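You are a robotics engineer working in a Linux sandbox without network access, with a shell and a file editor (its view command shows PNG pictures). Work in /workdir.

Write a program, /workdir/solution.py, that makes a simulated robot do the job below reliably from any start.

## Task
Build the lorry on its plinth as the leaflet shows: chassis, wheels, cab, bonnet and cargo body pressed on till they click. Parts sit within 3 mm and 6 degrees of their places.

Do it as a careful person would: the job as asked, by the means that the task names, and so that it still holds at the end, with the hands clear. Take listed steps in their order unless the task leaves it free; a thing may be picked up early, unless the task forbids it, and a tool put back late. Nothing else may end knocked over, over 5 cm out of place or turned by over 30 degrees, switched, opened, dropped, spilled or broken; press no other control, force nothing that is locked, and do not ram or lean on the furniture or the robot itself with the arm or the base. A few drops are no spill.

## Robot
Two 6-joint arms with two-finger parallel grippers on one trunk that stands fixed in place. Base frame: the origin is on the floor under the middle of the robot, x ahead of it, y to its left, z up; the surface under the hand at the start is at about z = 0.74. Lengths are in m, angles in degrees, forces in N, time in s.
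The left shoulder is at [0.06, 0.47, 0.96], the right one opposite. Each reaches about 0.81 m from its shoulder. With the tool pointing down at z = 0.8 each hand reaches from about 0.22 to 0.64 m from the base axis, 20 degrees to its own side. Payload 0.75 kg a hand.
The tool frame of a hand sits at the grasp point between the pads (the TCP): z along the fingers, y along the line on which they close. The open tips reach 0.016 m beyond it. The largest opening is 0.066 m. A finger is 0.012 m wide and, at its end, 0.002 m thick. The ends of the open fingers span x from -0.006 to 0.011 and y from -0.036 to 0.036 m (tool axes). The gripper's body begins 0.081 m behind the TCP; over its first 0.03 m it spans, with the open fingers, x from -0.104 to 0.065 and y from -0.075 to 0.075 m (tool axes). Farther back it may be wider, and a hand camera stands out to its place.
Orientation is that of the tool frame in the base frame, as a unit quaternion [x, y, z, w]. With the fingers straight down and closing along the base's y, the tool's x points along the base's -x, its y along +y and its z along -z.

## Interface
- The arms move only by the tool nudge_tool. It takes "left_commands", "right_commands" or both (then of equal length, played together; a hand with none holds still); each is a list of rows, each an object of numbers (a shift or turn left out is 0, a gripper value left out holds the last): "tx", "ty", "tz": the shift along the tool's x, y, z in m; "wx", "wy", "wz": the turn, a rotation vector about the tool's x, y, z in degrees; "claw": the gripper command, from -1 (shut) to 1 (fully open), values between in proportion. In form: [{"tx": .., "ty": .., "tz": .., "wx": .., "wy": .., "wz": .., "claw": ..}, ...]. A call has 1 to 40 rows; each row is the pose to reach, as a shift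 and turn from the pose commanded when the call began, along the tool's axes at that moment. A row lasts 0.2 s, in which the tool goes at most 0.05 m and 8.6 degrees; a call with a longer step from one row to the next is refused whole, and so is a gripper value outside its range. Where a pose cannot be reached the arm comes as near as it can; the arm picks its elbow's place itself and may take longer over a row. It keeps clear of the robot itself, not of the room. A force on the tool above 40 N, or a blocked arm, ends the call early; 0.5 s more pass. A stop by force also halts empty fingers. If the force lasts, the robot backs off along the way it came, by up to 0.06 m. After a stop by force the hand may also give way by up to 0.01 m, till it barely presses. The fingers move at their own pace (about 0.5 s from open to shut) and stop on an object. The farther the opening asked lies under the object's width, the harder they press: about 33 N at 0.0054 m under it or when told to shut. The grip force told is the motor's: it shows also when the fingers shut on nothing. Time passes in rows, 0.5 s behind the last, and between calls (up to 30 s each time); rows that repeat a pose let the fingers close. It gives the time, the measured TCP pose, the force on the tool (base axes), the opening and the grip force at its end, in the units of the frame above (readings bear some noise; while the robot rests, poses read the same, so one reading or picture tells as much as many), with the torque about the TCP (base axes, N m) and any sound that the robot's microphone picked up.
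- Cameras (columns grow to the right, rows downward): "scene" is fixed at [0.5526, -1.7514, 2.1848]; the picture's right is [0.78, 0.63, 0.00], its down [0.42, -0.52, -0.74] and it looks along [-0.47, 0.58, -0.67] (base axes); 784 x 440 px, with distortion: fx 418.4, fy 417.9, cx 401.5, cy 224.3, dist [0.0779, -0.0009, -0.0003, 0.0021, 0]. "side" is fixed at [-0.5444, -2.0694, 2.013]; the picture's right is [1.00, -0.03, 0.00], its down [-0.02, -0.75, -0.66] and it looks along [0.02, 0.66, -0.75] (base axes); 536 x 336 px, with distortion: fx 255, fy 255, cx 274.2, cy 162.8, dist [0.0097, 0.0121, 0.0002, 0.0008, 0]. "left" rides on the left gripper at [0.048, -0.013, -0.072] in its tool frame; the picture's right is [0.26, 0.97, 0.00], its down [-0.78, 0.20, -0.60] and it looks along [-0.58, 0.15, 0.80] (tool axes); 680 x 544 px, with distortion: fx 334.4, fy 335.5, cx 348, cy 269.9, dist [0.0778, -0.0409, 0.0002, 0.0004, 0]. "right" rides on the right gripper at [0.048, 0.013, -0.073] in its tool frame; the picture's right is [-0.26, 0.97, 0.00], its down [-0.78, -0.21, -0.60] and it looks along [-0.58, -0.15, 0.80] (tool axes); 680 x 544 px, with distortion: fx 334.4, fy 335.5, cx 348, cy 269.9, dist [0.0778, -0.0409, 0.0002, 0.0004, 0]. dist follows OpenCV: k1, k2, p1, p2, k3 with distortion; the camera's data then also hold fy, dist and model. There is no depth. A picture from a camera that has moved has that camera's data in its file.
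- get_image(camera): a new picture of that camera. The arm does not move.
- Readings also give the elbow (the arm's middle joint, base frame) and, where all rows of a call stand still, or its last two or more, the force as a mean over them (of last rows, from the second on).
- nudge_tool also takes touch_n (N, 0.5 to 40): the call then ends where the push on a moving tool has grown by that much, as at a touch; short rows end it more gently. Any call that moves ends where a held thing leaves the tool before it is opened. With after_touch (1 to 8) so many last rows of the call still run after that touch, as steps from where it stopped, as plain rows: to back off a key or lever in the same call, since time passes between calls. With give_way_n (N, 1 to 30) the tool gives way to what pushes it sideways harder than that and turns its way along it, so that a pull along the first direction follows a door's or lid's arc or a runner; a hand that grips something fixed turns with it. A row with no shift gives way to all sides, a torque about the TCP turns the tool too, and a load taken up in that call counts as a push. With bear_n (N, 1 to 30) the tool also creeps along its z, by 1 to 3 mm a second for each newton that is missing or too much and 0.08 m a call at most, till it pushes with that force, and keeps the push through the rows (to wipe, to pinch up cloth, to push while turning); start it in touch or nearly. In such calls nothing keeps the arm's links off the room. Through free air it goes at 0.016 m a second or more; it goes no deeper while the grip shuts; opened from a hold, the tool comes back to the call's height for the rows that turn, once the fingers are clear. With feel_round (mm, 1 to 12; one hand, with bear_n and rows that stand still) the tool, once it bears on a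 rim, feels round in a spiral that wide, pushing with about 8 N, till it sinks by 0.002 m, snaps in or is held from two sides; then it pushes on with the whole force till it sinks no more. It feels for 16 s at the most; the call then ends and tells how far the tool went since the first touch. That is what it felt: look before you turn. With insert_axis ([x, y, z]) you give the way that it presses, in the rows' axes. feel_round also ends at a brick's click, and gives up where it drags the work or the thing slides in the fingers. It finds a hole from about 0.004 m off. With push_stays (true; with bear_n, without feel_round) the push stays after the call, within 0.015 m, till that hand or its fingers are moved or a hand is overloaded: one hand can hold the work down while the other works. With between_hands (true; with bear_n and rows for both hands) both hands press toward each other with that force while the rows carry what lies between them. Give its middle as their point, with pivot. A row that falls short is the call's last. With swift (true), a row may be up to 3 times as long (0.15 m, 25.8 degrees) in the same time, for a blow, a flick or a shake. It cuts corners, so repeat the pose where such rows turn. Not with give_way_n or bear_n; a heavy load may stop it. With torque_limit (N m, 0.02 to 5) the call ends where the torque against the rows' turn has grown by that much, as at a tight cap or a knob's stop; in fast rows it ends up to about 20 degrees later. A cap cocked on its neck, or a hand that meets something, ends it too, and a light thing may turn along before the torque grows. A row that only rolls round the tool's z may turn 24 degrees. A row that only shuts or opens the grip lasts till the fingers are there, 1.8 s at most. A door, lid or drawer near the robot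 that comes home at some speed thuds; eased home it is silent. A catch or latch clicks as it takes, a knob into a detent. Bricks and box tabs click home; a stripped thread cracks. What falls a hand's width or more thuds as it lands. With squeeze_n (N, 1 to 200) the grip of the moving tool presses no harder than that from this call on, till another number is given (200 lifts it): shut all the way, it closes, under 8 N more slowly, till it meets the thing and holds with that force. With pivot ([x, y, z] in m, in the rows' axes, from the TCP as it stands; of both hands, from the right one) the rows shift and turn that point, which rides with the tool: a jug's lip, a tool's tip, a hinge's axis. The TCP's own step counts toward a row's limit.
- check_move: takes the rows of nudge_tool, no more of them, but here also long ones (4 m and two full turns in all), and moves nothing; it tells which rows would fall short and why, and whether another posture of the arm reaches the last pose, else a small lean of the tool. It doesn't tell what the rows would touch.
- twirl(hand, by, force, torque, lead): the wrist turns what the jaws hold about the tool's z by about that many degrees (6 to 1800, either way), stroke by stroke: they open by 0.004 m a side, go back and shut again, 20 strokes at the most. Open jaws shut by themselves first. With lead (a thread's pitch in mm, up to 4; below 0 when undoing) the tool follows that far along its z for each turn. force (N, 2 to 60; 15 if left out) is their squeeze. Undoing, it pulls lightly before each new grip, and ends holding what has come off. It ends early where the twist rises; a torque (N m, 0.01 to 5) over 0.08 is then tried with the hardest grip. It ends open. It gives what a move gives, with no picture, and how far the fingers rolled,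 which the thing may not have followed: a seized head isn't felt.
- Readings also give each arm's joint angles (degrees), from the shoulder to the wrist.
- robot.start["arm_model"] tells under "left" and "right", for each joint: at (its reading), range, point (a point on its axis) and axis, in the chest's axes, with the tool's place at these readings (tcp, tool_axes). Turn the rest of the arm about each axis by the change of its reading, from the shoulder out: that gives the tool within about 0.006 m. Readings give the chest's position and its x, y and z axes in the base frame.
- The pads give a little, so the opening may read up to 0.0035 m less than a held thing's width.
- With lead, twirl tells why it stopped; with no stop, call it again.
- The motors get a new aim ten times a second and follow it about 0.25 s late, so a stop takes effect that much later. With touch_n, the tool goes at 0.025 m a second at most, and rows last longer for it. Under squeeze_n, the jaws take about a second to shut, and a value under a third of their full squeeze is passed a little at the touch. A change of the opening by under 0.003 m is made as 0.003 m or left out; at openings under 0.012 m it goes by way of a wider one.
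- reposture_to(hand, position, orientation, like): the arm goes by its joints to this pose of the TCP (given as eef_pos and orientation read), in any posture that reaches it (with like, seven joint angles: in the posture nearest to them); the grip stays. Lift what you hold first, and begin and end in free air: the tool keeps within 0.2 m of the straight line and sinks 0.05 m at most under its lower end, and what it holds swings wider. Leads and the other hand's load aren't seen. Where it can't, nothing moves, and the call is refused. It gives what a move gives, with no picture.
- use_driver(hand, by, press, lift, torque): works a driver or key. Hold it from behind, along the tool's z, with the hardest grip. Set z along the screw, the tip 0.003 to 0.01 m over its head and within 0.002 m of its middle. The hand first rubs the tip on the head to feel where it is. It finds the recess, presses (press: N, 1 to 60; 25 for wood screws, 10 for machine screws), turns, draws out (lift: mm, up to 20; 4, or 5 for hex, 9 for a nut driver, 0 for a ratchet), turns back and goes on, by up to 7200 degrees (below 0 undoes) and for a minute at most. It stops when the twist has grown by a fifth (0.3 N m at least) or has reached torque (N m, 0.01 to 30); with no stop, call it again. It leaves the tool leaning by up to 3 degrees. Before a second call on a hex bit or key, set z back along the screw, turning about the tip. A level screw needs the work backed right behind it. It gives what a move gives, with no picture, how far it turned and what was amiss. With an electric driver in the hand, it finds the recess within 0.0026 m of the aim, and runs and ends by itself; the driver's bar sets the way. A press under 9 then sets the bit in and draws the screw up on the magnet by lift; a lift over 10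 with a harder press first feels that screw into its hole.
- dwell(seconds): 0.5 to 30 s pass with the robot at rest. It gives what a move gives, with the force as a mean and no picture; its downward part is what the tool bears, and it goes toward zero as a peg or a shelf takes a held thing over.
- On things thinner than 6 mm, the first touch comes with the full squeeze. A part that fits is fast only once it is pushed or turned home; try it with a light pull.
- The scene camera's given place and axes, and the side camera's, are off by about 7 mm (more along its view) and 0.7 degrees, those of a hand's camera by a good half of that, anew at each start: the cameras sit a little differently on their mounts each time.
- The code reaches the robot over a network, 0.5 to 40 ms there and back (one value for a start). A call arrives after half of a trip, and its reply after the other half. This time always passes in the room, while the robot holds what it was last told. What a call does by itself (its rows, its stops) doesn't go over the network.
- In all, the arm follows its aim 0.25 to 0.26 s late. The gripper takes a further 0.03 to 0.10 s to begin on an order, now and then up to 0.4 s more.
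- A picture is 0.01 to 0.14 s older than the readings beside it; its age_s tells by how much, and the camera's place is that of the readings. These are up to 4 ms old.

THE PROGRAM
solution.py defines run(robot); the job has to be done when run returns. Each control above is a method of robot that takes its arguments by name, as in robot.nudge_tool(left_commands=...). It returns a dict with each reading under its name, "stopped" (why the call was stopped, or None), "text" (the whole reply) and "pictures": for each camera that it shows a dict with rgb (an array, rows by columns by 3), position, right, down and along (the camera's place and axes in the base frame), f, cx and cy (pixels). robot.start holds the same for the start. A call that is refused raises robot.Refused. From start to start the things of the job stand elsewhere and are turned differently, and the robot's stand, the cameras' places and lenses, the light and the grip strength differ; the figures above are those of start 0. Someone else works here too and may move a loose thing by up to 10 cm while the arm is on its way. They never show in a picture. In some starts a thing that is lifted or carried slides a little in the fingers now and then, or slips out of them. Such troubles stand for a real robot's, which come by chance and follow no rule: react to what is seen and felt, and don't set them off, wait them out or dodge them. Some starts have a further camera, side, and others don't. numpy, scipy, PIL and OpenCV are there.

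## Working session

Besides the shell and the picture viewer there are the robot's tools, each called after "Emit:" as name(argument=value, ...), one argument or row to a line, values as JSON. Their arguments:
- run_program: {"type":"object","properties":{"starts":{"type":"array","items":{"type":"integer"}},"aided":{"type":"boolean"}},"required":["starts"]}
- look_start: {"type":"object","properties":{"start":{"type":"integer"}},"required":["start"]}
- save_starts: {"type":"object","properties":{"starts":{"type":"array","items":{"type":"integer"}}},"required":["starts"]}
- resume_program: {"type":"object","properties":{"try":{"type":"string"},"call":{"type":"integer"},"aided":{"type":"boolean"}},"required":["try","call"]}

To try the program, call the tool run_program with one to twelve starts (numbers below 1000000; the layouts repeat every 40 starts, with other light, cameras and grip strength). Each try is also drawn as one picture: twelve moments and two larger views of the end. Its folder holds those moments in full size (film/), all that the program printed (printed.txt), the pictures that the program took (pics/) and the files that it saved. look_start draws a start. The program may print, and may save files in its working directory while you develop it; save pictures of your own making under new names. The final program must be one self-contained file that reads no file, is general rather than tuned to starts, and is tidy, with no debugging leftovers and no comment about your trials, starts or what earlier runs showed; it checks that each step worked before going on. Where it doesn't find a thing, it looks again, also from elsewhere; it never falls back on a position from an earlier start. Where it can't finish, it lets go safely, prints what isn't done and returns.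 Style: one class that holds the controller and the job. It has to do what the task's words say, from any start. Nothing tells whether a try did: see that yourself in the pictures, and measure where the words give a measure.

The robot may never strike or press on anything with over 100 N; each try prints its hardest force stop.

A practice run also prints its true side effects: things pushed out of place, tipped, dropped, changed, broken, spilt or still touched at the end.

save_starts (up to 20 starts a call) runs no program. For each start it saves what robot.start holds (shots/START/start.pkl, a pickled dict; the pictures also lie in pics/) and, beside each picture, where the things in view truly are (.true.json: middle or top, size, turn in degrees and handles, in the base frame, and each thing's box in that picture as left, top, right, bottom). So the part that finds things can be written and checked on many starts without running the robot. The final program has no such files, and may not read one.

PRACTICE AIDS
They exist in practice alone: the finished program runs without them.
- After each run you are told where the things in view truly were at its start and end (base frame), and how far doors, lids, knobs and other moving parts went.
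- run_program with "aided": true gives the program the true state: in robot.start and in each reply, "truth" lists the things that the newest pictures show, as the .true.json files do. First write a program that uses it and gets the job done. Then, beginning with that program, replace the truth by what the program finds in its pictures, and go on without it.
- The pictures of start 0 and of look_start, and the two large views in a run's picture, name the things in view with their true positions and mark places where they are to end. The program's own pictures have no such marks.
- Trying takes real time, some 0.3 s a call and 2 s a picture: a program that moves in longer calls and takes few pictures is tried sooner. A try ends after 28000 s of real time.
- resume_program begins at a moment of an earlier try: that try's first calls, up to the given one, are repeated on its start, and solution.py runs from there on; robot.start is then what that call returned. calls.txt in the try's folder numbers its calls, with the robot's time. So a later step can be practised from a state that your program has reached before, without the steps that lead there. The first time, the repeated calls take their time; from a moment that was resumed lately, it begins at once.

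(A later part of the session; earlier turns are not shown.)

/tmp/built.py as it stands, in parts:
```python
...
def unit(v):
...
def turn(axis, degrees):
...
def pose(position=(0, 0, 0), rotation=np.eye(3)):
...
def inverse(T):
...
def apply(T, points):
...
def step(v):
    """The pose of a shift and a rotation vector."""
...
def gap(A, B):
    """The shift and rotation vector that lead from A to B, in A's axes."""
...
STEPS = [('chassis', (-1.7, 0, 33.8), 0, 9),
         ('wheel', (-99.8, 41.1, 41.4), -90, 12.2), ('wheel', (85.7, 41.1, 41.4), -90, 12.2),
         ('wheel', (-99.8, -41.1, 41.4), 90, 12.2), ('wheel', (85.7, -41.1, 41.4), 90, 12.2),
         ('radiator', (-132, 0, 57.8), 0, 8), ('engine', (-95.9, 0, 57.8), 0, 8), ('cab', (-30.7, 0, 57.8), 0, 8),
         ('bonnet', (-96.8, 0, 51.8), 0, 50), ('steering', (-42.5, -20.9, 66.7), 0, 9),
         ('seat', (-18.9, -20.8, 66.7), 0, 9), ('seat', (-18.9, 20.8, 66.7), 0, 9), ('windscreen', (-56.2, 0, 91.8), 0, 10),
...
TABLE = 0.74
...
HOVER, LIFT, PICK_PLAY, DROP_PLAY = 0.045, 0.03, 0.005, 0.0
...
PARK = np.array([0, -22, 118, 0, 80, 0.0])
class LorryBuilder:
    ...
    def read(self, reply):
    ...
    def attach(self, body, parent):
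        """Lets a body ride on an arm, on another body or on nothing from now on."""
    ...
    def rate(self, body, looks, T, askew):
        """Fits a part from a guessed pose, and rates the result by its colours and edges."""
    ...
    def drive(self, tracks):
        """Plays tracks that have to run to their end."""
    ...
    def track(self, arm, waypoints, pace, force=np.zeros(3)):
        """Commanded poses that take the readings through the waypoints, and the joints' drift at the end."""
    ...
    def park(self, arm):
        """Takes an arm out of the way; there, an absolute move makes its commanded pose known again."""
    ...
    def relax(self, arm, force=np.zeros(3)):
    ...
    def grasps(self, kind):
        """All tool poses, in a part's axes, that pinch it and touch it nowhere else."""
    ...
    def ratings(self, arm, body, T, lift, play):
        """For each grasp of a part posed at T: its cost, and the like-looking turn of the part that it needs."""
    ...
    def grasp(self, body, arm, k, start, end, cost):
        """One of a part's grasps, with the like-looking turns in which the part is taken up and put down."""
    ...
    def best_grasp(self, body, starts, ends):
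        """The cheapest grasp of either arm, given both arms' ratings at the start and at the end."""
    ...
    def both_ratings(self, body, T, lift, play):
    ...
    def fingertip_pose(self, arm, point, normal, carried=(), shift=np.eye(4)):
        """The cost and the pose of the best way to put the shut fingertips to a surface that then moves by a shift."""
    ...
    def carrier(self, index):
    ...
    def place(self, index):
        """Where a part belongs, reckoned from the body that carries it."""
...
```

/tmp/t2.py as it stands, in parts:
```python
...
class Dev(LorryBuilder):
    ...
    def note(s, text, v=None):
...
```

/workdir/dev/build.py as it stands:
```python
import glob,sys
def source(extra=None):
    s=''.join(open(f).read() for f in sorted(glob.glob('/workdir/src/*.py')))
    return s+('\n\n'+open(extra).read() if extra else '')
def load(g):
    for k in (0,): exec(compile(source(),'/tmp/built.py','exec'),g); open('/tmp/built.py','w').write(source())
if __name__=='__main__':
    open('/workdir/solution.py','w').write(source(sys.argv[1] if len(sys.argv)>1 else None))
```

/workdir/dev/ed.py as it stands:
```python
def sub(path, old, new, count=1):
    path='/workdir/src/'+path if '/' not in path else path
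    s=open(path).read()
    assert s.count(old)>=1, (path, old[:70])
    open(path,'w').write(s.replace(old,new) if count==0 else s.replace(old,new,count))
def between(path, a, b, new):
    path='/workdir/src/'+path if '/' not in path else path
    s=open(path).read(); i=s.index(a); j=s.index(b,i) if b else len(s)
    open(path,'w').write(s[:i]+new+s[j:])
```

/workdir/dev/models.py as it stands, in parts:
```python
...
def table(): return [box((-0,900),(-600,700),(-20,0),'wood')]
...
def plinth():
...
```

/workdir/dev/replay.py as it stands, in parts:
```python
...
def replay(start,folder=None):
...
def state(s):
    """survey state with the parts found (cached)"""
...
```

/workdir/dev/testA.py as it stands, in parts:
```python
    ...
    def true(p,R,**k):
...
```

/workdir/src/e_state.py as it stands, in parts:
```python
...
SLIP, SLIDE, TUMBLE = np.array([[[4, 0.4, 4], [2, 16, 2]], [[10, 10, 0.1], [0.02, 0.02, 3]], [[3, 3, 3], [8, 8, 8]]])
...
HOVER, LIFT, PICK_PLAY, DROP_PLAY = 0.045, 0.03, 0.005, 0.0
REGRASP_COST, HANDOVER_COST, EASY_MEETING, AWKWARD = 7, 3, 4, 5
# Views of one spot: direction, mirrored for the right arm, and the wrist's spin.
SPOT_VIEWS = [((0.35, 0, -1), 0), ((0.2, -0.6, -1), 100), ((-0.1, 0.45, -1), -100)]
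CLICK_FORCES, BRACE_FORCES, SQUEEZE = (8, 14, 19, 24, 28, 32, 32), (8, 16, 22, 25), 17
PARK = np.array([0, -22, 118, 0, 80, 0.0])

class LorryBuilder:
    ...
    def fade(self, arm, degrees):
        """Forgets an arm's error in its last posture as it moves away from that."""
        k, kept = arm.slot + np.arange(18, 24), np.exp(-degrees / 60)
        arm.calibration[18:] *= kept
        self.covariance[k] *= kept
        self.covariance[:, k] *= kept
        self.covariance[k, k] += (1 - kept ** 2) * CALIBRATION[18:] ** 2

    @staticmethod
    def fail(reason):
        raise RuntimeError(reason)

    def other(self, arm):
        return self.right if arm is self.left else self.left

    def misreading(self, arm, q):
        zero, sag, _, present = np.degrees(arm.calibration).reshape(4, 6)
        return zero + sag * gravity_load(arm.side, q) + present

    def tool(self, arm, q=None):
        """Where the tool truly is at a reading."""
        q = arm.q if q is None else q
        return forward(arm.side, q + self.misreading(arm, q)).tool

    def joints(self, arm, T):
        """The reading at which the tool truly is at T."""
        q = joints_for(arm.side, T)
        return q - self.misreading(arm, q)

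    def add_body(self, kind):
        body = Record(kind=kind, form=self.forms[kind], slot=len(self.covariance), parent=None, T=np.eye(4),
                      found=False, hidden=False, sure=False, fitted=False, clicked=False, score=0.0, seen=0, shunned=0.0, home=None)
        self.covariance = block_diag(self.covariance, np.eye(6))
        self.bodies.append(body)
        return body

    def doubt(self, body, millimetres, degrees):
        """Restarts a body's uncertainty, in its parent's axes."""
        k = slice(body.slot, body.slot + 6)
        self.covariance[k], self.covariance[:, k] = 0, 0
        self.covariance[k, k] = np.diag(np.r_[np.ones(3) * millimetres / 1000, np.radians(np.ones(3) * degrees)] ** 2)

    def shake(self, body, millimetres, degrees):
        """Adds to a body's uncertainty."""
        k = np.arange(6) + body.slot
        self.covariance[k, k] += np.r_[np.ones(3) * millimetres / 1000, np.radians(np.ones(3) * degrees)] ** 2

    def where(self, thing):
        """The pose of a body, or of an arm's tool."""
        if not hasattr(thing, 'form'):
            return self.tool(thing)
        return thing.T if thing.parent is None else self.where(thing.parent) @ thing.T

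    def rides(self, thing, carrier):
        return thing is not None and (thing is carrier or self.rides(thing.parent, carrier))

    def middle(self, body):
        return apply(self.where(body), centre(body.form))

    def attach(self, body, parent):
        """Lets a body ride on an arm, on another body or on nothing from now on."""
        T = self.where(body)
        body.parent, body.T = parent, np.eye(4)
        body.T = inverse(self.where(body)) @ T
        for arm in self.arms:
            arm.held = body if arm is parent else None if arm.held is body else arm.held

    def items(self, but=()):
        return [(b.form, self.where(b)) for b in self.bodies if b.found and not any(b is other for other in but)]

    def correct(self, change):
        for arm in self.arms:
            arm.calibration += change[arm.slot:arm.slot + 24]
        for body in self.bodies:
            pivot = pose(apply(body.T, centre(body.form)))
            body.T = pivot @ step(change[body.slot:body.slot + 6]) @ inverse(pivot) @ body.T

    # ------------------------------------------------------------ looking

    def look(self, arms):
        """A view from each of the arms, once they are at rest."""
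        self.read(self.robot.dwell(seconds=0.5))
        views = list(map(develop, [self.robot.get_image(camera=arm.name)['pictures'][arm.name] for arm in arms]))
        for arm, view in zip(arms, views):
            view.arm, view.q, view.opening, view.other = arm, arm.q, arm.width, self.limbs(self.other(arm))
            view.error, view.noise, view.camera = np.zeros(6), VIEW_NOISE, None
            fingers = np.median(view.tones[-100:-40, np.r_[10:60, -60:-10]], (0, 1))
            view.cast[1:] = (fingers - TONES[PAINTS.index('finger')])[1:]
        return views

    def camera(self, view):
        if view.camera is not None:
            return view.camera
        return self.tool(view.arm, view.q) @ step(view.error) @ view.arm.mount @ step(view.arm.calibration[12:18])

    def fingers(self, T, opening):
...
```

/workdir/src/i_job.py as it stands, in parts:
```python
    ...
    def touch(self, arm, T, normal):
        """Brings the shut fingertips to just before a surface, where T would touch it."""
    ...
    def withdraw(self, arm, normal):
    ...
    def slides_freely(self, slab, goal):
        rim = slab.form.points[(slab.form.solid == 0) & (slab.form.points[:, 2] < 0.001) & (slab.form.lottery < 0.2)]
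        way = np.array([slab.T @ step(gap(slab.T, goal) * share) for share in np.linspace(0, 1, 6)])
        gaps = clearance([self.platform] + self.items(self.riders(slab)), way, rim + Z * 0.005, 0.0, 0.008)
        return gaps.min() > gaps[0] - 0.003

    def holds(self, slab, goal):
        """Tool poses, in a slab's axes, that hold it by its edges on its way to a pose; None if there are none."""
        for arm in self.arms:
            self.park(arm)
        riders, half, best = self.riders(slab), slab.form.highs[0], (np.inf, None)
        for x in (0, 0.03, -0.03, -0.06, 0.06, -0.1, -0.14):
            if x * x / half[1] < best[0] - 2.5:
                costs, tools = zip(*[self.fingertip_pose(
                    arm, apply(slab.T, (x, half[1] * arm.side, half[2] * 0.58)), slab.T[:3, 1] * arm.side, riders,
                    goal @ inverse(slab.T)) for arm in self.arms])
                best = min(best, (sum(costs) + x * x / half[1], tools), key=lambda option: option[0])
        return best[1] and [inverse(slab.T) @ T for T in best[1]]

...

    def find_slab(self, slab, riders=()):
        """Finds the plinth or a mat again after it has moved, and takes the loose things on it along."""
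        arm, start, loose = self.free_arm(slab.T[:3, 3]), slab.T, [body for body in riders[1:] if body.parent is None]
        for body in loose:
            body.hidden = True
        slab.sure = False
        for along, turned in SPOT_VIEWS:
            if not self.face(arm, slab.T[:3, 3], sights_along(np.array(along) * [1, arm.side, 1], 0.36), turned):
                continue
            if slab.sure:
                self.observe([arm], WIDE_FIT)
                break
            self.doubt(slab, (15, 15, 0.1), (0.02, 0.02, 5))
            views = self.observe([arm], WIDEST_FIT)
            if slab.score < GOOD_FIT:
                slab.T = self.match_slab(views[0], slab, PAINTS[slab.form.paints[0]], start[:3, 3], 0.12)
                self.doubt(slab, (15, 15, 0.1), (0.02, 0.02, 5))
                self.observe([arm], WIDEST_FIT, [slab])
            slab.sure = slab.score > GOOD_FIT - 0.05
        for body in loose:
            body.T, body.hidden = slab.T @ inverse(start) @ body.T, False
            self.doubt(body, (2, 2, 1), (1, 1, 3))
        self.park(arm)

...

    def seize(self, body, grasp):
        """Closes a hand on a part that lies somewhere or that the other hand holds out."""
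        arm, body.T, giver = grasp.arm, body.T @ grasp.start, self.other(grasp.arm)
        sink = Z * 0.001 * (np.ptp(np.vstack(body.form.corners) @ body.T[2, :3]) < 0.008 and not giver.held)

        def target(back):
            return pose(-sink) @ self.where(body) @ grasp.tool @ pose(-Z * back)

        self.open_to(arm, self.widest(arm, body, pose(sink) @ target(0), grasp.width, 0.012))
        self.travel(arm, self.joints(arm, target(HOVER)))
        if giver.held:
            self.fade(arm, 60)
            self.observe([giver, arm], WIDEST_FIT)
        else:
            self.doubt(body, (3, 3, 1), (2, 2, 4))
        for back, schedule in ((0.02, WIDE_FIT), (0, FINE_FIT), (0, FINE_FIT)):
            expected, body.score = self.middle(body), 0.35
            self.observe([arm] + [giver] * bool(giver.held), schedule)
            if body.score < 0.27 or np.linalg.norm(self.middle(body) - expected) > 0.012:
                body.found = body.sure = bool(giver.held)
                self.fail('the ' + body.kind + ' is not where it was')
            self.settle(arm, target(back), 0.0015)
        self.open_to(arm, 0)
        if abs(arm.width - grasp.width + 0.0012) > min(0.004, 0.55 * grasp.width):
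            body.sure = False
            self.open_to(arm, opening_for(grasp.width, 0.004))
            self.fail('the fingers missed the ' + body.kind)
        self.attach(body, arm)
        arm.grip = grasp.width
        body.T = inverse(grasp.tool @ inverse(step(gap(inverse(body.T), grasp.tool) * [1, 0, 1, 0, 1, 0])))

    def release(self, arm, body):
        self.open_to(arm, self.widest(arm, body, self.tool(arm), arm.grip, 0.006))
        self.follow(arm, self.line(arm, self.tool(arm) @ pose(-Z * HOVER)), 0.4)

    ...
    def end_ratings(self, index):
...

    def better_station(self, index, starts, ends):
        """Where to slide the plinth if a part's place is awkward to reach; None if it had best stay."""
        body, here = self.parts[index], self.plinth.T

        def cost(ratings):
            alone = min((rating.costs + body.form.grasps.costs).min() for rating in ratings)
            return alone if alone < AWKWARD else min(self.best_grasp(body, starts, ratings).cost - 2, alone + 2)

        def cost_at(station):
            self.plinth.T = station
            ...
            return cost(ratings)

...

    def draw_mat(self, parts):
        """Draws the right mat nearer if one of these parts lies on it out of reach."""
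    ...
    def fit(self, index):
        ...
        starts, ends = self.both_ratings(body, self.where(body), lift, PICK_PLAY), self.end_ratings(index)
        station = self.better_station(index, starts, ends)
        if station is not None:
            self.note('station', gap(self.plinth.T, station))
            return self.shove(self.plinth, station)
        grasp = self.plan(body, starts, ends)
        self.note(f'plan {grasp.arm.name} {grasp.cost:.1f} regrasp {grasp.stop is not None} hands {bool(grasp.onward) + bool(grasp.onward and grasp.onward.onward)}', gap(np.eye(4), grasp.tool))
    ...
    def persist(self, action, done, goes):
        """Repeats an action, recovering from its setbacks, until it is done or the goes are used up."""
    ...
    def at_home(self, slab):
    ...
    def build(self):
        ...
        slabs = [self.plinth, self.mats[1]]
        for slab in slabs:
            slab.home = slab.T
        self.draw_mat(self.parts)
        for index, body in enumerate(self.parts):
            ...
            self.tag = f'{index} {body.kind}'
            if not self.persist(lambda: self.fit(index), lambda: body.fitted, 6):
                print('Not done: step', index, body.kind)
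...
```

```bash
cd /workdir; cat /tmp/p5.py; cat dev/t_job.py; sed -n 1,200p dev/harness.py | head -150; tail -30 src/e_state.py
```

```text
exec(open('/workdir/dev/replay.py').read())
b=state(3)
for a in b.arms: a.q=PARK.copy(); a.calibration[:]=0
for p in b.parts: p.found=False
for m in b.mats: m.found=False
home=b.plinth.T.copy()
HOVER=float(sys.argv[1])
for i,p in enumerate(b.parts):
    if i in (1,2,3,4,10,11,14,18,19):
      for y,yaw in ((0.03,0),(0.055,0),(0.055,8),(0.08,0),(0.12,0)):
        row=[]
        for x in (0.345,0.365,0.385,0.405,0.425,0.445):
          b.plinth.T=pose((x,y,TABLE),turn(Z,yaw))
          r=b.end_ratings(i); row.append('%4.1f/%4.1f'%tuple((k.costs+p.form.grasps.costs).min() for k in r))
        print(i,p.kind.ljust(8),y,yaw,'\t','  '.join(row),flush=True)
    p.T=b.place(i); p.found=True; b.attach(p,b.carrier(i)); p.fitted=True
def run(robot):
    b = Dev(robot)
    try:
        b.build()
    except Exception:
        b.write(traceback.format_exc()); print(traceback.format_exc()[-300:])
    b.finish()
import pickle, time, traceback
np.set_printoptions(precision=1, suppress=True, linewidth=200)
LIMIT = 7
SUBSETS = {}
KNOWN = {0: [0.338, 0.436, 0.99, 0.289, -0.012, 1.015], 1: [0.318, 0.361, 1.042, 0.399, -0.593, 0.937], 2: [0.353, 0.457, 0.99, 0.287, 0.037, 0.95], 3: [0.296, 0.422, 1.044, 0.287, 0.032, 0.95], 4: [0.394, 0.38, 1.005, 0.287, -0.046, 1.061], 5: [0.332, 0.351, 1.034, 0.286, 0.044, 0.95], 6: [0.334, 0.299, 1.028, 0.354, -0.01, 0.984], 7: [0.36, 0.453, 1.079, 0.409, -0.558, 0.938], 8: [0.32, 0.417, 1.03, 0.403, -0.581, 0.94], 9: [0.319, 0.448, 1.01, 0.286, 0.045, 0.95], 10: [0.321, 0.36, 1.007, 0.289, 0.017, 0.951], 11: [0.359, 0.295, 1.022, 0.353, 0.004, 0.98], 12: [0.413, 0.41, 0.996, 0.406, -0.571, 0.941], 13: [0.381, 0.439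, 1.038, 0.402, -0.585, 0.938], 14: [0.348, 0.454, 1.045, 0.401, -0.587, 0.937], 15: [0.458, 0.386, 0.984, 0.353, -0.032, 1.03], 16: [0.423, 0.389, 0.981, 0.396, -0.604, 0.987], 17: [0.381, 0.377, 1.025, 0.29, 0.007, 1.007], 18: [0.35, 0.328, 0.981, 0.29, -0.006, 1.003], 19: [0.35, 0.416, 1.077, 0.29, 0.005, 1.04], 20: [0.378, 0.359, 0.998, 0.29, -0.006, 1.056], 21: [0.348, 0.363, 1.007, 0.29, -0.016, 1.019], 22: [0.355, 0.449, 0.997, 0.287, 0.032, 0.95], 23: [0.371, 0.443, 0.976, 0.399, -0.594, 0.938], 24: [0.345, 0.346, 0.999, 0.396, -0.605, 0.975], 25: [0.371, 0.443, 0.989, 0.29, 0.001, 0.999], 26: [0.393, 0.433, 1.038, 0.399, -0.592, 0.938], 27: [0.442, 0.385, 1.049, 0.29, 0.008, 1.037], 28: [0.396, 0.432, 1.023, 0.287, 0.035, 0.95], 29: [0.307, 0.331, 1.072, 0.289, 0.006, 0.951], 30: [0.358, 0.421, 1.019, 0.4, -0.592, 0.94], 31: [0.348, 0.471, 1.045, 0.289, 0.018, 0.95], 32: [0.368, 0.32, 1.018, 0.35, -0.056, 1.02], 33: [0.364, 0.316, 0.976, 0.399, -0.595, 0.981], 34: [0.334, 0.332, 1.02, 0.288, -0.028, 1.022], 35: [0.296, 0.345, 1.077, 0.394, -0.606, 0.942], 36: [0.444, 0.358, 1.024, 0.391, -0.616, 0.959], 37: [0.26, 0.4, 0.982, 0.41, -0.561, 0.962], 38: [0.401, 0.403, 1.036, 0.353, -0.028, 0.99], 39: [0.342, 0.346, 0.988, 0.29, 0.006, 1.049]}
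class Logged:
    def __init__(s, robot, log): s.robot, s.log, s.start, s.Refused, s.n, s.t, s.calls, s.pictures, s.truth, s.last = robot, log, robot.start, robot.Refused, 0, 0, [], {}, {}, []
    def __getattr__(s, name):
        def call(**k):
            r = getattr(s.robot, name)(**k); s.n += 1
            if r.get('truth'): s.last = r['truth'] if isinstance(r['truth'], list) else next((v for v in r['truth'].values() if isinstance(v, list)), [])
            if name == 'get_image':
                s.pictures[k['camera']] = r['pictures'][k['camera']]
                if 'heard' in r['text']: s.log('  #%d image %s' % (s.n, r['text']))
                return r
            s.t = r.get('time', s.t)
            hands = [h for h in ('left', 'right') if h + '_commands' in k or k.get('hand') == h]
            s.calls.append((s.n, name, k, {a: b for a, b in r.items() if a not in ('pictures', 'truth')}))
            if name == 'dwell' and 'heard' not in r['text']: return r
            if name == 'nudge_tool' and max(len(k.get(h + '_commands', [])) for h in hands) == 1 and 'heard' not in r['text'] and not r['stopped']: return r
            extra = [l for l in r['text'].splitlines() if not l.startswith(('time', 'left', 'right', 'chest'))]
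            s.log('  #%d %s %s %s' % (s.n, name[:6], ' '.join('%s n%d %s F%s w%.1f g%.0f' % (h[0], len(k.get(h + '_commands', [])),
                  np.array([k[h + '_commands'][-1][a] * 1e3 for a in ('tx', 'ty', 'tz')]) if h + '_commands' in k else '', np.array(r[h + '_force']), r[h + '_gripper_width'] * 1e3, r[h + '_grip_force']) for h in hands),
                  {a: b for a, b in k.items() if a not in ('left_commands', 'right_commands', 'position', 'orientation', 'like', 'hand')} or '') + ' | '.join(extra))
            return r
        return call
class Dev(LorryBuilder):
    def __init__(s, robot):
        s.file = open('log.txt', 'w'); s.k = 0; s.tag = 'survey'; s.store = open('views.pkl', 'wb'); s.servo = open('servo.pkl', 'wb')
        super().__init__(Logged(robot, s.write))
    def skips(s, index):
        p = np.r_[s.robot.start['left_eef_pos'], s.robot.start['right_eef_pos']]; k = min(KNOWN, key=lambda k: np.abs(p - KNOWN[k]).max())
        return index not in SUBSETS.get(k, range(20))
    def write(s, text): s.file.write(text + '\n'); s.file.flush()
    def note(s, text, v=None):
        s.write('%5.0f %s: %s %s' % (s.robot.t, s.tag, text, '' if v is None else '%s %s' % (v[:3] * 1e3, np.degrees(v[3:]))))
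        if text.startswith(('before', 'crept', 'result')) and s.robot.last:
            out = []
            for b in (s.parts[int(s.tag.split()[0])], s.plinth):
                c = [x for x in s.robot.last if 'centre' in x and b.kind[:4].replace('tank', 'fuel') in x['name'].replace('cab roof', 'roof').replace('cab', 'cab ')]
                if c:
                    x = min(c, key=lambda x: np.linalg.norm(x['centre'] - s.middle(b))); out.append(((s.middle(b) - x['centre']) * 1e3, x.get('tilt')))
            if len(out) == 2: s.write('        truth: est-true rel. plinth %s tilt %s (plinth %s)' % (out[0][0] - out[1][0], out[0][1], out[1][0]))
    def setback(s, e):
        s.setbacks = getattr(s, 'setbacks', 0) + 1
        s.note('SETBACK %r' % e); s.write(''.join(traceback.format_tb(e.__traceback__)[-4:]) if type(e) is not RuntimeError else '    at ' + '>'.join(f.name for f in traceback.extract_tb(e.__traceback__)))
        if s.setbacks >= LIMIT: raise SystemError('too many setbacks')
    def judge(s, body, fits, margin):
        super().judge(body, fits, margin)
        s.note('judge %s found %s sure %s at %s up %s | ' % (body.kind, body.found, body.sure, s.middle(body) * 1e3, np.round(body.T[2, :3] * 10)) + ' '.join('%.0f(c%.0f s%.2f n%d)' % (f.rating, f.colours, f.score, f.seen) for f in fits))
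    def shove(s, slab, goal):
        s.note('shove ' + slab.kind, gap(slab.T, goal)); super().shove(slab, goal); s.note('shoved', gap(goal, slab.T))
    def snapshot(s):
        return dict(bodies=[(b.kind, b.T.copy(), b.found, None if b.parent is None else getattr(b.parent, 'name', None) or [x is b.parent for x in s.bodies].index(True)) for b in s.bodies],
                    cal=[a.calibration.copy() for a in s.arms], reply={k: v for k, v in s.reply.items() if k != 'pictures'}, cov=np.float32(s.covariance.diagonal()))
    def trace(s, left, aside, load, keenness, stuck): s.traced.append((left * 1e3, np.linalg.norm(aside) * 1e3, load, keenness, stuck, *aside * 1e3))
    def creep(s, *a):
        s.traced = []
        try: super().creep(*a)
        finally:
            t = np.array(s.traced); pickle.dump((s.tag, s.robot.n, t), s.servo); s.servo.flush(); e = max(1, len(t) // 14)
            s.write('  creep e%.0f n%d (left/aside/press) ' % (a[-1] * 1e3, len(t)) + ' '.join('%.1f/%.1f/%.0f' % tuple(r[:3]) for r in t[::-1][::e][::-1]))
    def search(s, body, views):
        score, T = body.score, body.T; super().search(body, views); s.note('search %s from %.2f' % (body.kind, score), gap(T, body.T))
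    def look(s, arms):
        views = super().look(arms)
        for view in views:
            s.k += 1; view.k = s.k; pic = dict(s.robot.pictures[view.arm.name]); pic['rgb'] = s.robot.n
            pickle.dump((view.arm.name, pic, s.snapshot(), s.tag), s.store); s.store.flush()
        return views
    def observe(s, arms, *a, **k):
        tools, held, plinth = [s.tool(arm) for arm in arms], arms[0].held, s.plinth.T; T = held and held.T
        views = super().observe(arms, *a, **k)
        for view in views:
            items, owners = s.scene(view); im = np.ascontiguousarray((255 * np.clip(view.rgb / 255, 0, 1) ** 0.75).astype(np.uint8)[..., ::-1])
            e = outline(view, items, [i for i, o in enumerate(owners) if o is not None], 4.0)
            for (u, v), i in zip(e.uv, e.item): im[int(v + .5), int(u + .5)] = (0, 255, 255) if owners[i] is held else (255, 0, 255)
            cv2.putText(im, '%d %s' % (view.k, s.tag), (5, 535), 0, 0.7, (0, 255, 0), 2); cv2.imwrite('ov%03d.jpg' % view.k, im, [1, 85])
        mm = np.array([1e3] * 3 + [57.3] * 3)
        s.write('  look %s tool %s plinth %s ' % ([v.k for v in views], gap(tools[0], s.tool(arms[0]))[:3] * 1e3, (gap(plinth, s.plinth.T) * mm)[[0, 1, 5]])
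                + ('hand %s ' % (gap(T @ inverse(T), held.T @ inverse(T)) * mm) if held else '') + ' '.join('%s:%.2f/%d' % (b.kind[:4], b.score, b.seen) for b in s.bodies if b.found and b.seen > 40 and (not b.fitted or b.score < 0.45)))
        return views
    def finish(s):
        pickle.dump(s.robot.calls, open('calls.pkl', 'wb'))
    def search(self, body, views):
        """Fits a body from other poses near its own, and keeps one that is clearly better."""
        held = any(body is arm.held for arm in self.arms)
        spread = SLIP if held else TUMBLE if body.kind in PINCHES else SLIDE
        pivot, start = pose(PINCH_POINT if held else apply(body.T, centre(body.form))), body.T
        best = 1.15 * max(body.score, 0.38 * (spread is SLIDE)) ** 2 * body.seen, start
        self.doubt(body, *spread)
        for shift, angles in self.random.normal(size=(10, 2, 3)) * spread:
            body.T = pivot @ step(np.r_[shift / 1000, np.radians(angles)]) @ inverse(pivot) @ start
            self.adjust(views, WIDE_FIT, only=body)
            best = max(best, (body.score ** 2 * body.seen, body.T), key=lambda fit: fit[0])
            if body.score > GOOD_FIT + 0.05 and best[1] is body.T:
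                break
        body.T = best[1]
        self.doubt(body, *spread / 3)

    def observe(self, arms, schedule=FINE_FIT, suspects=()):
        """Fits all to a view from each of the arms; suspects that fit badly are tried in other poses."""
        views = self.look(arms)
        for view in views:
            view.noise = VIEW_NOISE / 5
            self.fade(view.arm, 1)
        self.adjust(views, schedule)
        for body in suspects:
            if body.score < GOOD_FIT and body.seen > 40:
                self.search(body, views)
                self.adjust(views)
        for view in views:
            view.camera = self.camera(view)
        return views
```

```bash
cd /workdir; cat > /tmp/l1.py <<'EOF'
import json,glob
rows=[]
for s in range(40):
    f=sorted(glob.glob(f'/workdir/shots/{s}/pics/*scene*.true.json'))[0]
    d=json.load(open(f))
    things=d if isinstance(d,list) else d.get('things',d)
    for t in things:
        if 'plinth' in t.get('name',''):
            p=t.get('middle') or t.get('top')
            rows.append((round(p[0],3),round(p[1],3),t.get('turn'),s))
print(sorted(rows))
EOF
python3 /tmp/l1.py
```

```text
Traceback (most recent call last):
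  File "/tmp/l1.py", line 10, in <module>
    rows.append((round(p[0],3),round(p[1],3),t.get('turn'),s))
                       ~^^^
TypeError: 'NoneType' object is not subscriptable
```

```bash
cd /workdir; sed -i "s/p=t.get('middle') or t.get('top')/p=t.get('centre') or t.get('top')/; s/t.get('turn')/t.get('yaw',t.get('turn'))/" /tmp/l1.py; python3 /tmp/l1.py
cat > /tmp/p6.py <<'EOF'
exec(open('/workdir/dev/replay.py').read())
b=state(3)
for a in b.arms: a.q=PARK.copy(); a.calibration[:]=0
for p in b.parts: p.found=False
for m in b.mats: m.found=False
HOVER=float(sys.argv[1])
for i,p in enumerate(b.parts):
    if i in (14,15,17,18,19):
      for y,yaw in ((0.05,0),(0.08,0),(0.11,0),(0.14,0)):
        row=[]
        for x in (0.38,0.40,0.42,0.44,0.46):
          b.plinth.T=pose((x,y,TABLE),turn(Z,yaw))
          goal=b.place(i)
          r=b.ratings(b.left,p,goal,goal[:3,2]*(STEPS[i][3]/1000+0.015),DROP_PLAY); row.append('%4.1f'%(r.costs+p.form.grasps.costs).min())
        print(i,p.kind.ljust(8),y,yaw,'\t','  '.join(row),flush=True)
    p.T=b.place(i); p.found=True; b.attach(p,b.carrier(i)); p.fitted=True
EOF
(time timeout 500 dev/py /tmp/p6.py 0.045 > /tmp/o1.txt 2>&1) 2>&1 | grep real & timeout 500 dev/py /tmp/p6.py 0.02 > /tmp/o2.txt 2>&1; wait; paste /tmp/o1.txt <(cut -f2 /tmp/o2.txt)
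```

```text
[(0.362, 0.045, -89.0, 3), (0.37, 0.053, -91.0, 28), (0.4, 0.106, -94.0, 5), (0.404, 0.054, -92.0, 2), (0.408, 0.083, -91.0, 31), (0.408, 0.093, -92.0, 9), (0.408, 0.1, -88.0, 12), (0.415, 0.087, -90.0, 7), (0.45, 0.037, -90.0, 25), (0.451, 0.053, -93.0, 30), (0.451, 0.057, -93.0, 22), (0.453, 0.029, -88.0, 27), (0.455, 0.05, -90.0, 38), (0.456, 0.024, -88.0, 17), (0.456, 0.108, -91.0, 10), (0.457, 0.051, -94.0, 26), (0.458, 0.047, -98.0, 4), (0.458, 0.056, -87.0, 18), (0.458, 0.057, -86.0, 23), (0.459, 0.043, -91.0, 14), (0.463, 0.061, -91.0, 1), (0.464, 0.064, -91.0, 6), (0.465, 0.045, -90.0, 13), (0.465, 0.045, -90.0, 24), (0.465, 0.101, -91.0, 19), (0.47, 0.043, -88.0, 33), (0.47, 0.05, -91.0, 34), (0.47, 0.102, -94.0, 37), (0.475, 0.046, -89.0, 21), (0.476, 0.028, -91.0, 35), (0.477, 0.054, -90.0, 8), (0.478, 0.065, -89.0, 32), (0.505, 0.102, -92.0, 0), (0.507, 0.042, -89.0, 29), (0.511, 0.048, -85.0, 39), (0.513, 0.04, -85.0, 15), (0.527, 0.055, -90.0, 16), (0.555, 0.055, -92.0, 11), (0.559, 0.043, -84.0, 36), (0.564, 0.053, -84.0, 20)]
real	6m37.376s
14 tank     0.05 0 	  1.7   inf   inf   inf   inf	  1.3   2.3   inf   inf   inf
14 tank     0.08 0 	  1.0   1.4   2.6   inf   inf	  0.9   1.1   1.7   inf   inf
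14 tank     0.11 0 	  0.7   0.9   1.2   2.1   inf	  0.6   0.8   1.0   1.5   3.6
14 tank     0.14 0 	  0.5   0.7   0.9   1.2   2.0	  0.5   0.6   0.8   1.0   1.4
15 cargo    0.05 0 	  0.2   0.3   0.4   0.5   0.7	  0.2   0.3   0.4   0.5   0.7
15 cargo    0.08 0 	  0.2   0.2   0.3   0.3   0.5	  0.2   0.2   0.3   0.3   0.5
15 cargo    0.11 0 	  0.1   0.2   0.2   0.3   0.3	  0.1   0.2   0.2   0.3   0.3
15 cargo    0.14 0 	  0.1   0.1   0.2   0.2   0.3	  0.1   0.1   0.2   0.2   0.3
17 drum     0.05 0 	  0.5   0.6   0.8   1.2   2.2	  0.5   0.6   0.8   1.2   2.2
17 drum     0.08 0 	  0.4   0.4   0.5   0.7   0.9	  0.4   0.4   0.5   0.7   0.9
17 drum     0.11 0 	  0.3   0.3   0.4   0.5   0.6	  0.3   0.3   0.4   0.5   0.6
17 drum     0.14 0 	  0.2   0.2   0.3   0.4   0.4	  0.2   0.2   0.3   0.4   0.4
18 wheel    0.05 0 	  0.8   1.0   1.3   1.8   3.2	  0.8   1.0   1.3   1.8   3.2
18 wheel    0.08 0 	  0.6   0.7   0.9   1.1   1.5	  0.6   0.7   0.9   1.1   1.5
18 wheel    0.11 0 	  0.4   0.5   0.7   0.8   1.1	  0.4   0.5   0.7   0.8   1.1
18 wheel    0.14 0 	  0.3   0.4   0.5   0.7   0.8	  0.3   0.4   0.5   0.7   0.8
19 tailgate 0.05 0 	  1.6   1.8   5.0   inf   inf	  1.6   1.8   5.0   inf   inf
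19 tailgate 0.08 0 	  1.4   1.6   2.9   inf   inf	  1.4   1.6   2.9   inf   inf
19 tailgate 0.11 0 	  1.3   1.4   2.1   inf   inf	  1.3   1.4   2.1   inf   inf
19 tailgate 0.14 0 	  1.3   1.3   1.7   inf   inf	  1.3   1.3   1.7   inf   inf
```

```bash
cd /workdir; sed -i 's/^HOVER=.*/HOVER=float(sys.argv[1])\nfor _,T in b.furniture: T[0,3]=0.47/; s/if i in (14,15,17,18,19)/if i in eval(sys.argv[2])/; s/for y,yaw in .*/for y,yaw in ((0.06,0),(0.08,0),(0.08,8),(0.11,0),(0.14,0)):/; s/for x in (0.38,0.40,0.42,0.44,0.46)/for x in (0.40,0.42,0.44,0.46,0.48)/' /tmp/p6.py; (timeout 560 dev/py /tmp/p6.py 0.03 "(14,)" > /tmp/o1.txt 2>&1 &  timeout 560 dev/py /tmp/p6.py 0.03 "(19,)" > /tmp/o2.txt 2>&1; wait; cat /tmp/o1.txt /tmp/o2.txt)
```

```text
14 tank     0.06 0 	  1.9   inf   inf   inf   inf
14 tank     0.08 0 	  1.2   2.0   inf   inf   inf
14 tank     0.08 8 	  1.0   1.4   3.1   inf   inf
14 tank     0.11 0 	  0.8   1.1   1.7   inf   inf
14 tank     0.14 0 	  0.6   0.8   1.0   1.6   inf
19 tailgate 0.06 0 	  1.7   2.0   2.7   3.6   inf
19 tailgate 0.08 0 	  1.6   1.8   2.3   3.1   5.7
19 tailgate 0.08 8 	  1.4   1.5   1.7   2.1   2.7
19 tailgate 0.11 0 	  1.4   1.6   1.9   2.6   3.7
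19 tailgate 0.14 0 	  1.3   1.5   1.7   2.1   3.0
```

```bash
cd /workdir; cat > /tmp/e1.py <<'EOF'
from ed import *
sub('i_job.py','''0.0, 0.008)
        return gaps.min() > gaps[0] - 0.003
''','''0.0, 0.013)
        return gaps.min() > gaps[0] - 0.003
''')
between('i_job.py','    def holds(self','    def find_slab','''    @staticmethod
    def sliding(slab, goal):
        """Poses on a slab's way to a goal, and the force that it takes."""
        motion = gap(slab.T, goal)
        shares = np.linspace(0, 1, int(np.linalg.norm(motion[:3]) / 0.005) + 4)
        force = unit(goal[:3, 3] - slab.T[:3, 3]) * slab.form.highs[0, 2] * DRAG
        return slab.T @ np.array([step(motion * share) for share in shares]), force

    def holds(self, mat, goal):
        """Tool poses, in a mat's axes, that hold it by its edges on its way to a pose."""
        riders, half, best = self.riders(mat), mat.form.highs[0], (np.inf, None)
        for x in (0, 0.03, -0.03, -0.06, 0.06, -0.1, -0.14):
            if x * x / half[1] < best[0] - 2.5:
                costs, tools = zip(*[self.fingertip_pose(
                    arm, apply(mat.T, (x, half[1] * arm.side, half[2] * 0.58)), mat.T[:3, 1] * arm.side, riders,
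                    goal @ inverse(mat.T)) for arm in self.arms])
                best = min(best, (sum(costs) + x * x / half[1], tools), key=lambda option: option[0])
        return [inverse(mat.T) @ T for T in best[1] or self.fail('no way to take hold of the ' + mat.kind)]

    def shove(self, mat, goal):
        """Slides a mat to a pose, held by its edges between the fingertips of both hands."""
        for arm in self.arms:
            self.park(arm)
        holds, riders, normals = self.holds(mat, goal), self.riders(mat), [mat.T[:3, 1] * arm.side for arm in self.arms]
        for arm, hold, normal in zip(self.arms, holds, normals):
            self.touch(arm, mat.T @ hold, normal)
        way, drag = self.sliding(mat, goal)
        for poses, squeeze, pull in ((way[:1], 0.4, 0), (way[:1], 1, 0), (way[1:], 1, 0.35), (way[-1:], 0, 0)):
            self.drive([(arm, self.track(arm, self.joints(arm, poses @ hold), 9, drag * pull - normal * SQUEEZE * squeeze)[0])
                        for arm, hold, normal in zip(self.arms, holds, normals)])
        for body in riders:
            if body.parent is None:
                body.T = goal @ inverse(way[0]) @ body.T
                self.doubt(body, (8, 8, 0.1 if body is mat else 1), (0.02, 0.02, 3))
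        for arm, normal in zip(self.arms, normals):
            self.withdraw(arm, normal)
        for arm in self.arms:
            self.park(arm)
        self.find_slab(mat, riders)

    def rated_at(self, station, rate):
        """What a rating would give if the plinth stood elsewhere."""
        here, self.plinth.T = self.plinth.T, station
        ratings, self.plinth.T = rate(), here
        return ratings

    def handle(self, goal):
        """The clicked part, and the grasp across its middle, by which the plinth is best towed to a pose."""
        options = []
        for body in (self.parts[index] for index in HANDLES if self.parts[index].clicked):
            ends = [self.rated_at(T, lambda: self.both_ratings(body, self.where(body), Z * LIFT, PICK_PLAY))
                    for T in (self.plinth.T, goal)]
            body.shunned = np.where((body.form.grasps.widths > 0.038) & (body.form.grasps.costs < 1.1), 0, np.inf)
            options.append((body, self.best_grasp(body, *ends)))
        options = [option for option in options if np.isfinite(option[1].cost)]
        return min(options or self.fail('no way to tow the plinth'), key=lambda option: option[1].cost)

    def tow(self, goal):
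        """Drags the plinth to a pose, bearing down a little so that nothing springs off."""
        plinth, (body, grasp) = self.plinth, self.handle(goal)
        arm, riders = grasp.arm, self.riders(plinth)
        self.note(f'tow by {body.kind} {arm.name} {grasp.cost:.1f}', gap(plinth.T, goal))
        self.make_way(arm)
        self.shake(plinth, *SLIDE / 5)
        self.clasp(body, grasp)
        plinth.sure, hold, (way, drag) = False, inverse(plinth.T) @ self.tool(arm), self.sliding(plinth, goal)
        try:
            for poses, pull in ((way[:1], 0), (way[:1], 0.6), (way[1:], 1), (way[-1:], 0)):
                self.drive([(arm, self.track(arm, self.joints(arm, poses @ hold), 9, drag * pull - Z * BEARING)[0])])
        finally:
            plinth.T = way[0] @ step(gap(way[0], self.tool(arm) @ inverse(hold)) * [1, 1, 0, 0, 0, 1])
            self.relax(arm, -Z * BEARING / 2)
            self.release(arm, body)
        for part in riders[1:]:
            part.T = part.T if part.parent else plinth.T @ inverse(way[0]) @ part.T
        self.note('towed', gap(goal, plinth.T))
        self.find_slab(plinth, riders)
        self.note('found', gap(goal, plinth.T))

''')
between('i_job.py','    def seize(self','        arm, body.T, giver','''    def make_way(self, worker):
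        for arm in self.arms:
            if arm is not worker or arm.adrift:
                self.park(arm)

    def clasp(self, body, grasp):
        """Closes a hand on a part that lies somewhere, is fitted or is held out by the other hand."""
''')
sub('i_job.py','''        else:
            self.doubt(body, (3, 3, 1), (2, 2, 4))
        for back''','''        elif not body.fitted:
            self.doubt(body, (3, 3, 1), (2, 2, 4))
        for back''')
sub('i_job.py','''                body.found = body.sure = bool(giver.held)
''','''                body.found = body.sure = bool(giver.held) or body.fitted
                self.plinth.sure &= not body.fitted
''')
sub('i_job.py','''        self.attach(body, arm)
        arm.grip = grasp.width
''','''        arm.grip = grasp.width

    def seize(self, body, grasp):
        self.clasp(body, grasp)
        self.attach(body, grasp.arm)
''')
between('i_job.py','    def better_station','    def draw_mat','''    def better_station(self, index, ends):
        """Where to tow the plinth, still well on the table, if a part's place is clearly handier there; or None."""
        def cost(ratings):
            return min((rating.costs + self.parts[index].form.grasps.costs).min() for rating in ratings)

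        if not index or cost(ends) < HANDY:
            return None
        x = max(self.table[1][0, 3] - (0.14 if self.parts[8].fitted else 0.08), NEAREST_STATION)
        stations = [pose((x, self.plinth.home[1, 3] + aside, TABLE), turn(Z, yaw))
                    for aside in np.arange(-0.03, 0.05, 0.006) for yaw in (-4, 0, 4, 8)]
        stations = sorted((T for T in stations if self.slides_freely(self.plinth, T)), key=lambda T: apply(T, X * 0.085)[1])
        options = [(cost(self.rated_at(T, lambda: self.end_ratings(index))), T) for T in stations[::-max(len(stations) // 2, 1)]]
        worth, station = min(options, key=lambda option: option[0], default=(np.inf, None))
        return station if worth < cost(ends) - 0.7 else None

''')
sub('i_job.py','''        station = self.better_station(index, starts, ends)
        if station is not None:
            self.note('station', gap(self.plinth.T, station))
            return self.shove(self.plinth, station)
''','''        station = self.better_station(index, ends)
        if station is not None:
            return self.tow(station)
''')
sub('i_job.py','''        for arm in self.arms:
            if arm is not grasp.arm or arm.adrift:
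                self.park(arm)
        alike''','''        self.make_way(grasp.arm)
        alike''')
sub('i_job.py','''        for slab in slabs:
            self.persist(lambda: self.shove(slab, slab.home), lambda: self.at_home(slab), 3)
''','''        self.persist(lambda: self.tow(self.plinth.home), lambda: self.at_home(self.plinth), 3)
        self.persist(lambda: self.shove(self.mats[1], self.mats[1].home), lambda: self.at_home(self.mats[1]), 3)
''')
sub('i_job.py','lambda: body.fitted, 6)','lambda: body.fitted, 8)')
sub('e_state.py','''REGRASP_COST, HANDOVER_COST, EASY_MEETING, AWKWARD = 7, 3, 4, 5
''','''REGRASP_COST, HANDOVER_COST, EASY_MEETING, AWKWARD, HANDY = 7, 3, 4, 5, 2
# The steps whose parts can serve to tow the plinth, and how near to the robot it may come.
HANDLES, NEAREST_STATION = (0, 7, 8), 0.385
''')
sub('e_state.py','''CLICK_FORCES, BRACE_FORCES, SQUEEZE = (8, 14, 19, 24, 28, 32, 32), (8, 16, 22, 25), 17
''','''CLICK_FORCES, BRACE_FORCES = (8, 14, 19, 24, 28, 32, 32), (8, 16, 22, 25)
# In newtons: the squeeze on a mat's edges, the drag of a slab per metre of thickness, and the downward push in towing.
SQUEEZE, DRAG, BEARING = 17, 1400, 6
''')
EOF
dev/py /tmp/e1.py; cat dev/dry.py; cat dev/snap.py; cat /tmp/a1.py | head -30
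```

```text
"""dry run of the job code on the kinematic fake (no vision): python3 dev/dry.py start..."""
exec(open('/workdir/dev/replay.py').read()); exec(open('/workdir/dev/harness.py').read())
from fake import Fake
os.chdir('/tmp')
for s in map(int,sys.argv[1:]):
    a=state(s); f=Fake(globals(),s); f.Refused=KeyError; f.held={}; t0=time.time()
    b=Dev(f); b.write=b.robot.log=(lambda t:None if t.startswith('  #') or any(w in t for w in(': before',': crept','  creep',': result','shoved')) else print(t[:150],flush=True))
    for k in('bodies','mats','plinth','parts','covariance','table','furniture'): setattr(b,k,getattr(a,k))
    for x,y in zip(b.arms,a.arms): x.calibration=y.calibration; b.park(x)
    for p in b.bodies: p.sure=True; p.score=0.6
    b.observe=lambda *a,**k:None; b.survey=lambda:None; b.find_parts=lambda v:None
    seize,release,creep,open_to=b.seize,b.release,b.creep,b.open_to
    def sz(body,g): f.held[g.arm.name]=g.width-.001; return seize(body,g)
    def rl(arm,*a): f.held[arm.name]=0; return release(arm,*a)
    def cr(arm,T,*a): creep(arm,T,*a); b.settle(arm,T,1e-4)
    b.creep=cr; b.find_slab=lambda *a:None
    def ps(arm,way,point,forces): b.snaps+=forces is not BRACE_FORCES
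    def loc(body): body.sure=body.found=True
    b.seize,b.release,b.push,b.locate=sz,rl,ps,loc; b.seated=lambda *a:True
    b.build(); print('START',s,'cpu %.0f'%(time.time()-t0),'sim %.0f'%f.t,'calls',f.calls)
"""offline: load a logged view (vNNN.pkl) with the state that the program had before it"""
from replay import *
_B={}
def load(folder,k):
    f=open(f'/workdir/runs/{folder}/views.pkl','rb')
    for _ in range(k): name,pic,snap,tag=pickle.load(f)
    files=sorted((p for p in glob.glob(f'/workdir/runs/{folder}/pics/*.png') if '/000_' not in p),key=lambda p:int(os.path.basename(p).split('_')[0]))
    pic['rgb']=cv2.imread(files[k-1])[...,::-1].copy()
    class R:
        start=snap['reply']
        def dwell(s,seconds): return s.start
        def get_image(s,camera): return {'pictures':{camera:pic}}
    if 'b' not in _B: _B['b']=LorryBuilder(R())
    b=_B['b']; b.robot=R(); b.read(R.start); b.bodies=[]; b.covariance=np.eye(48)
    for a in b.arms: a.held=None
    for kind,T,found,parent in snap['bodies']:
        x=b.add_body(kind); x.T,x.found=T.copy(),found; parent=2 if parent=='plinth' else parent; x.fitted=isinstance(parent,int); x.sure=found
        x.parent=None if parent is None else b.bodies[parent] if isinstance(parent,int) else getattr(b,parent)
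        if parent in('left','right'): x.parent.held=x
    b.mats,b.plinth,b.parts=b.bodies[:2],b.bodies[2] if len(b.bodies)>2 else None,b.bodies[3:]
    c=snap['cov']; c=c if len(c)==len(b.covariance) else np.insert(c,[18]*6+[36]*6,1e-6); b.covariance=np.float64(c); b.covariance=np.diag(b.covariance) if b.covariance.ndim==1 else b.covariance
    for a,c in zip(b.arms,snap['cal']): a.calibration=np.r_[c,np.zeros(24-len(c))]
    for _,T in b.furniture: T[:2,3]=b.mats[0].T[:2,3]
    arm=getattr(b,name)
    return b,arm,b.look([arm])[0],tag
from snap import *
def multi(folder,ks,index,hide=True):
    views=[]
    for k in ks:
        b,arm,v,tag=load(folder,k); body=b.parts[index]; b.attach(body,None); body.found=False
        b.adjust([v],WIDE_FIT); v.camera=b.camera(v); b.mask(v); views.append(v)
    return b,body,views
if __name__=='__main__':
    b,body,views=multi('024_start2',[25,26,27],0)
    for p in b.parts[1:]: p.fitted=False
    t=time.time(); spot=np.array([0.41,0.07,0.76])
    fits=b.identify(body,views,b.places(spot,0.14),[body.T],True); print(time.time()-t)
    for f in fits: print('%.0f c%.0f s%.2f n%d'%(f.rating,f.colours,f.score,f.seen),apply(f.T,centre(body.form))*1e3,f.T[2,:3])
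    body.found=True
    sheet([crop(b,v,body,450) for v in views],3,'/tmp/ov.png')
```

```bash
cd /workdir; cat > /tmp/e2.py <<'EOF'
from ed import *
sub('i_job.py','''            body.shunned = np.where((body.form.grasps.widths > 0.038) & (body.form.grasps.costs < 1.1), 0, np.inf)
''','''            for rating in ends[0]:
                rating.costs[(body.form.grasps.widths < 0.038) | (body.form.grasps.costs > 1.1)] = np.inf
''')
EOF
dev/py /tmp/e2.py; sed -i 's/b.creep=cr; b.find_slab=lambda \*a:None/b.creep=cr; b.find_slab=lambda slab,*a:setattr(slab,"sure",True)/; s/seize,release,creep,open_to=b.seize,/seize,release,creep,open_to=b.clasp,/; s/b.seize,b.release,b.push,b.locate=/b.clasp,b.release,b.push,b.locate=/' dev/dry.py; (timeout 570 dev/py dry.py 11 > /tmp/d11.txt 2>&1 &) ; sh dev/sm.sh 025 13 170 | tail -30; python3 dev/ov.py 025_start13 31 32 33 34
```

```text
95 0 chassis: l0.7 b c OK[0.4 0.4 0.9] 0.65 True 
185 7 cab: l7.3 H1 !!('the cab is not where it was')  JTrue JTrue
284 7 cab: linf !!('no way to grasp the cab')  JTrue
333 7 cab: linf !!('no way to grasp the cab')  JTrue
382 7 cab: linf !!('no way to grasp the cab')  JTrue
430 7 cab: linf !!('no way to grasp the cab')  | Traceback (most recent call last): |   File "solution.py", line 2138, in attempt |     action() |     ~~~~~~^^ |   File "
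```

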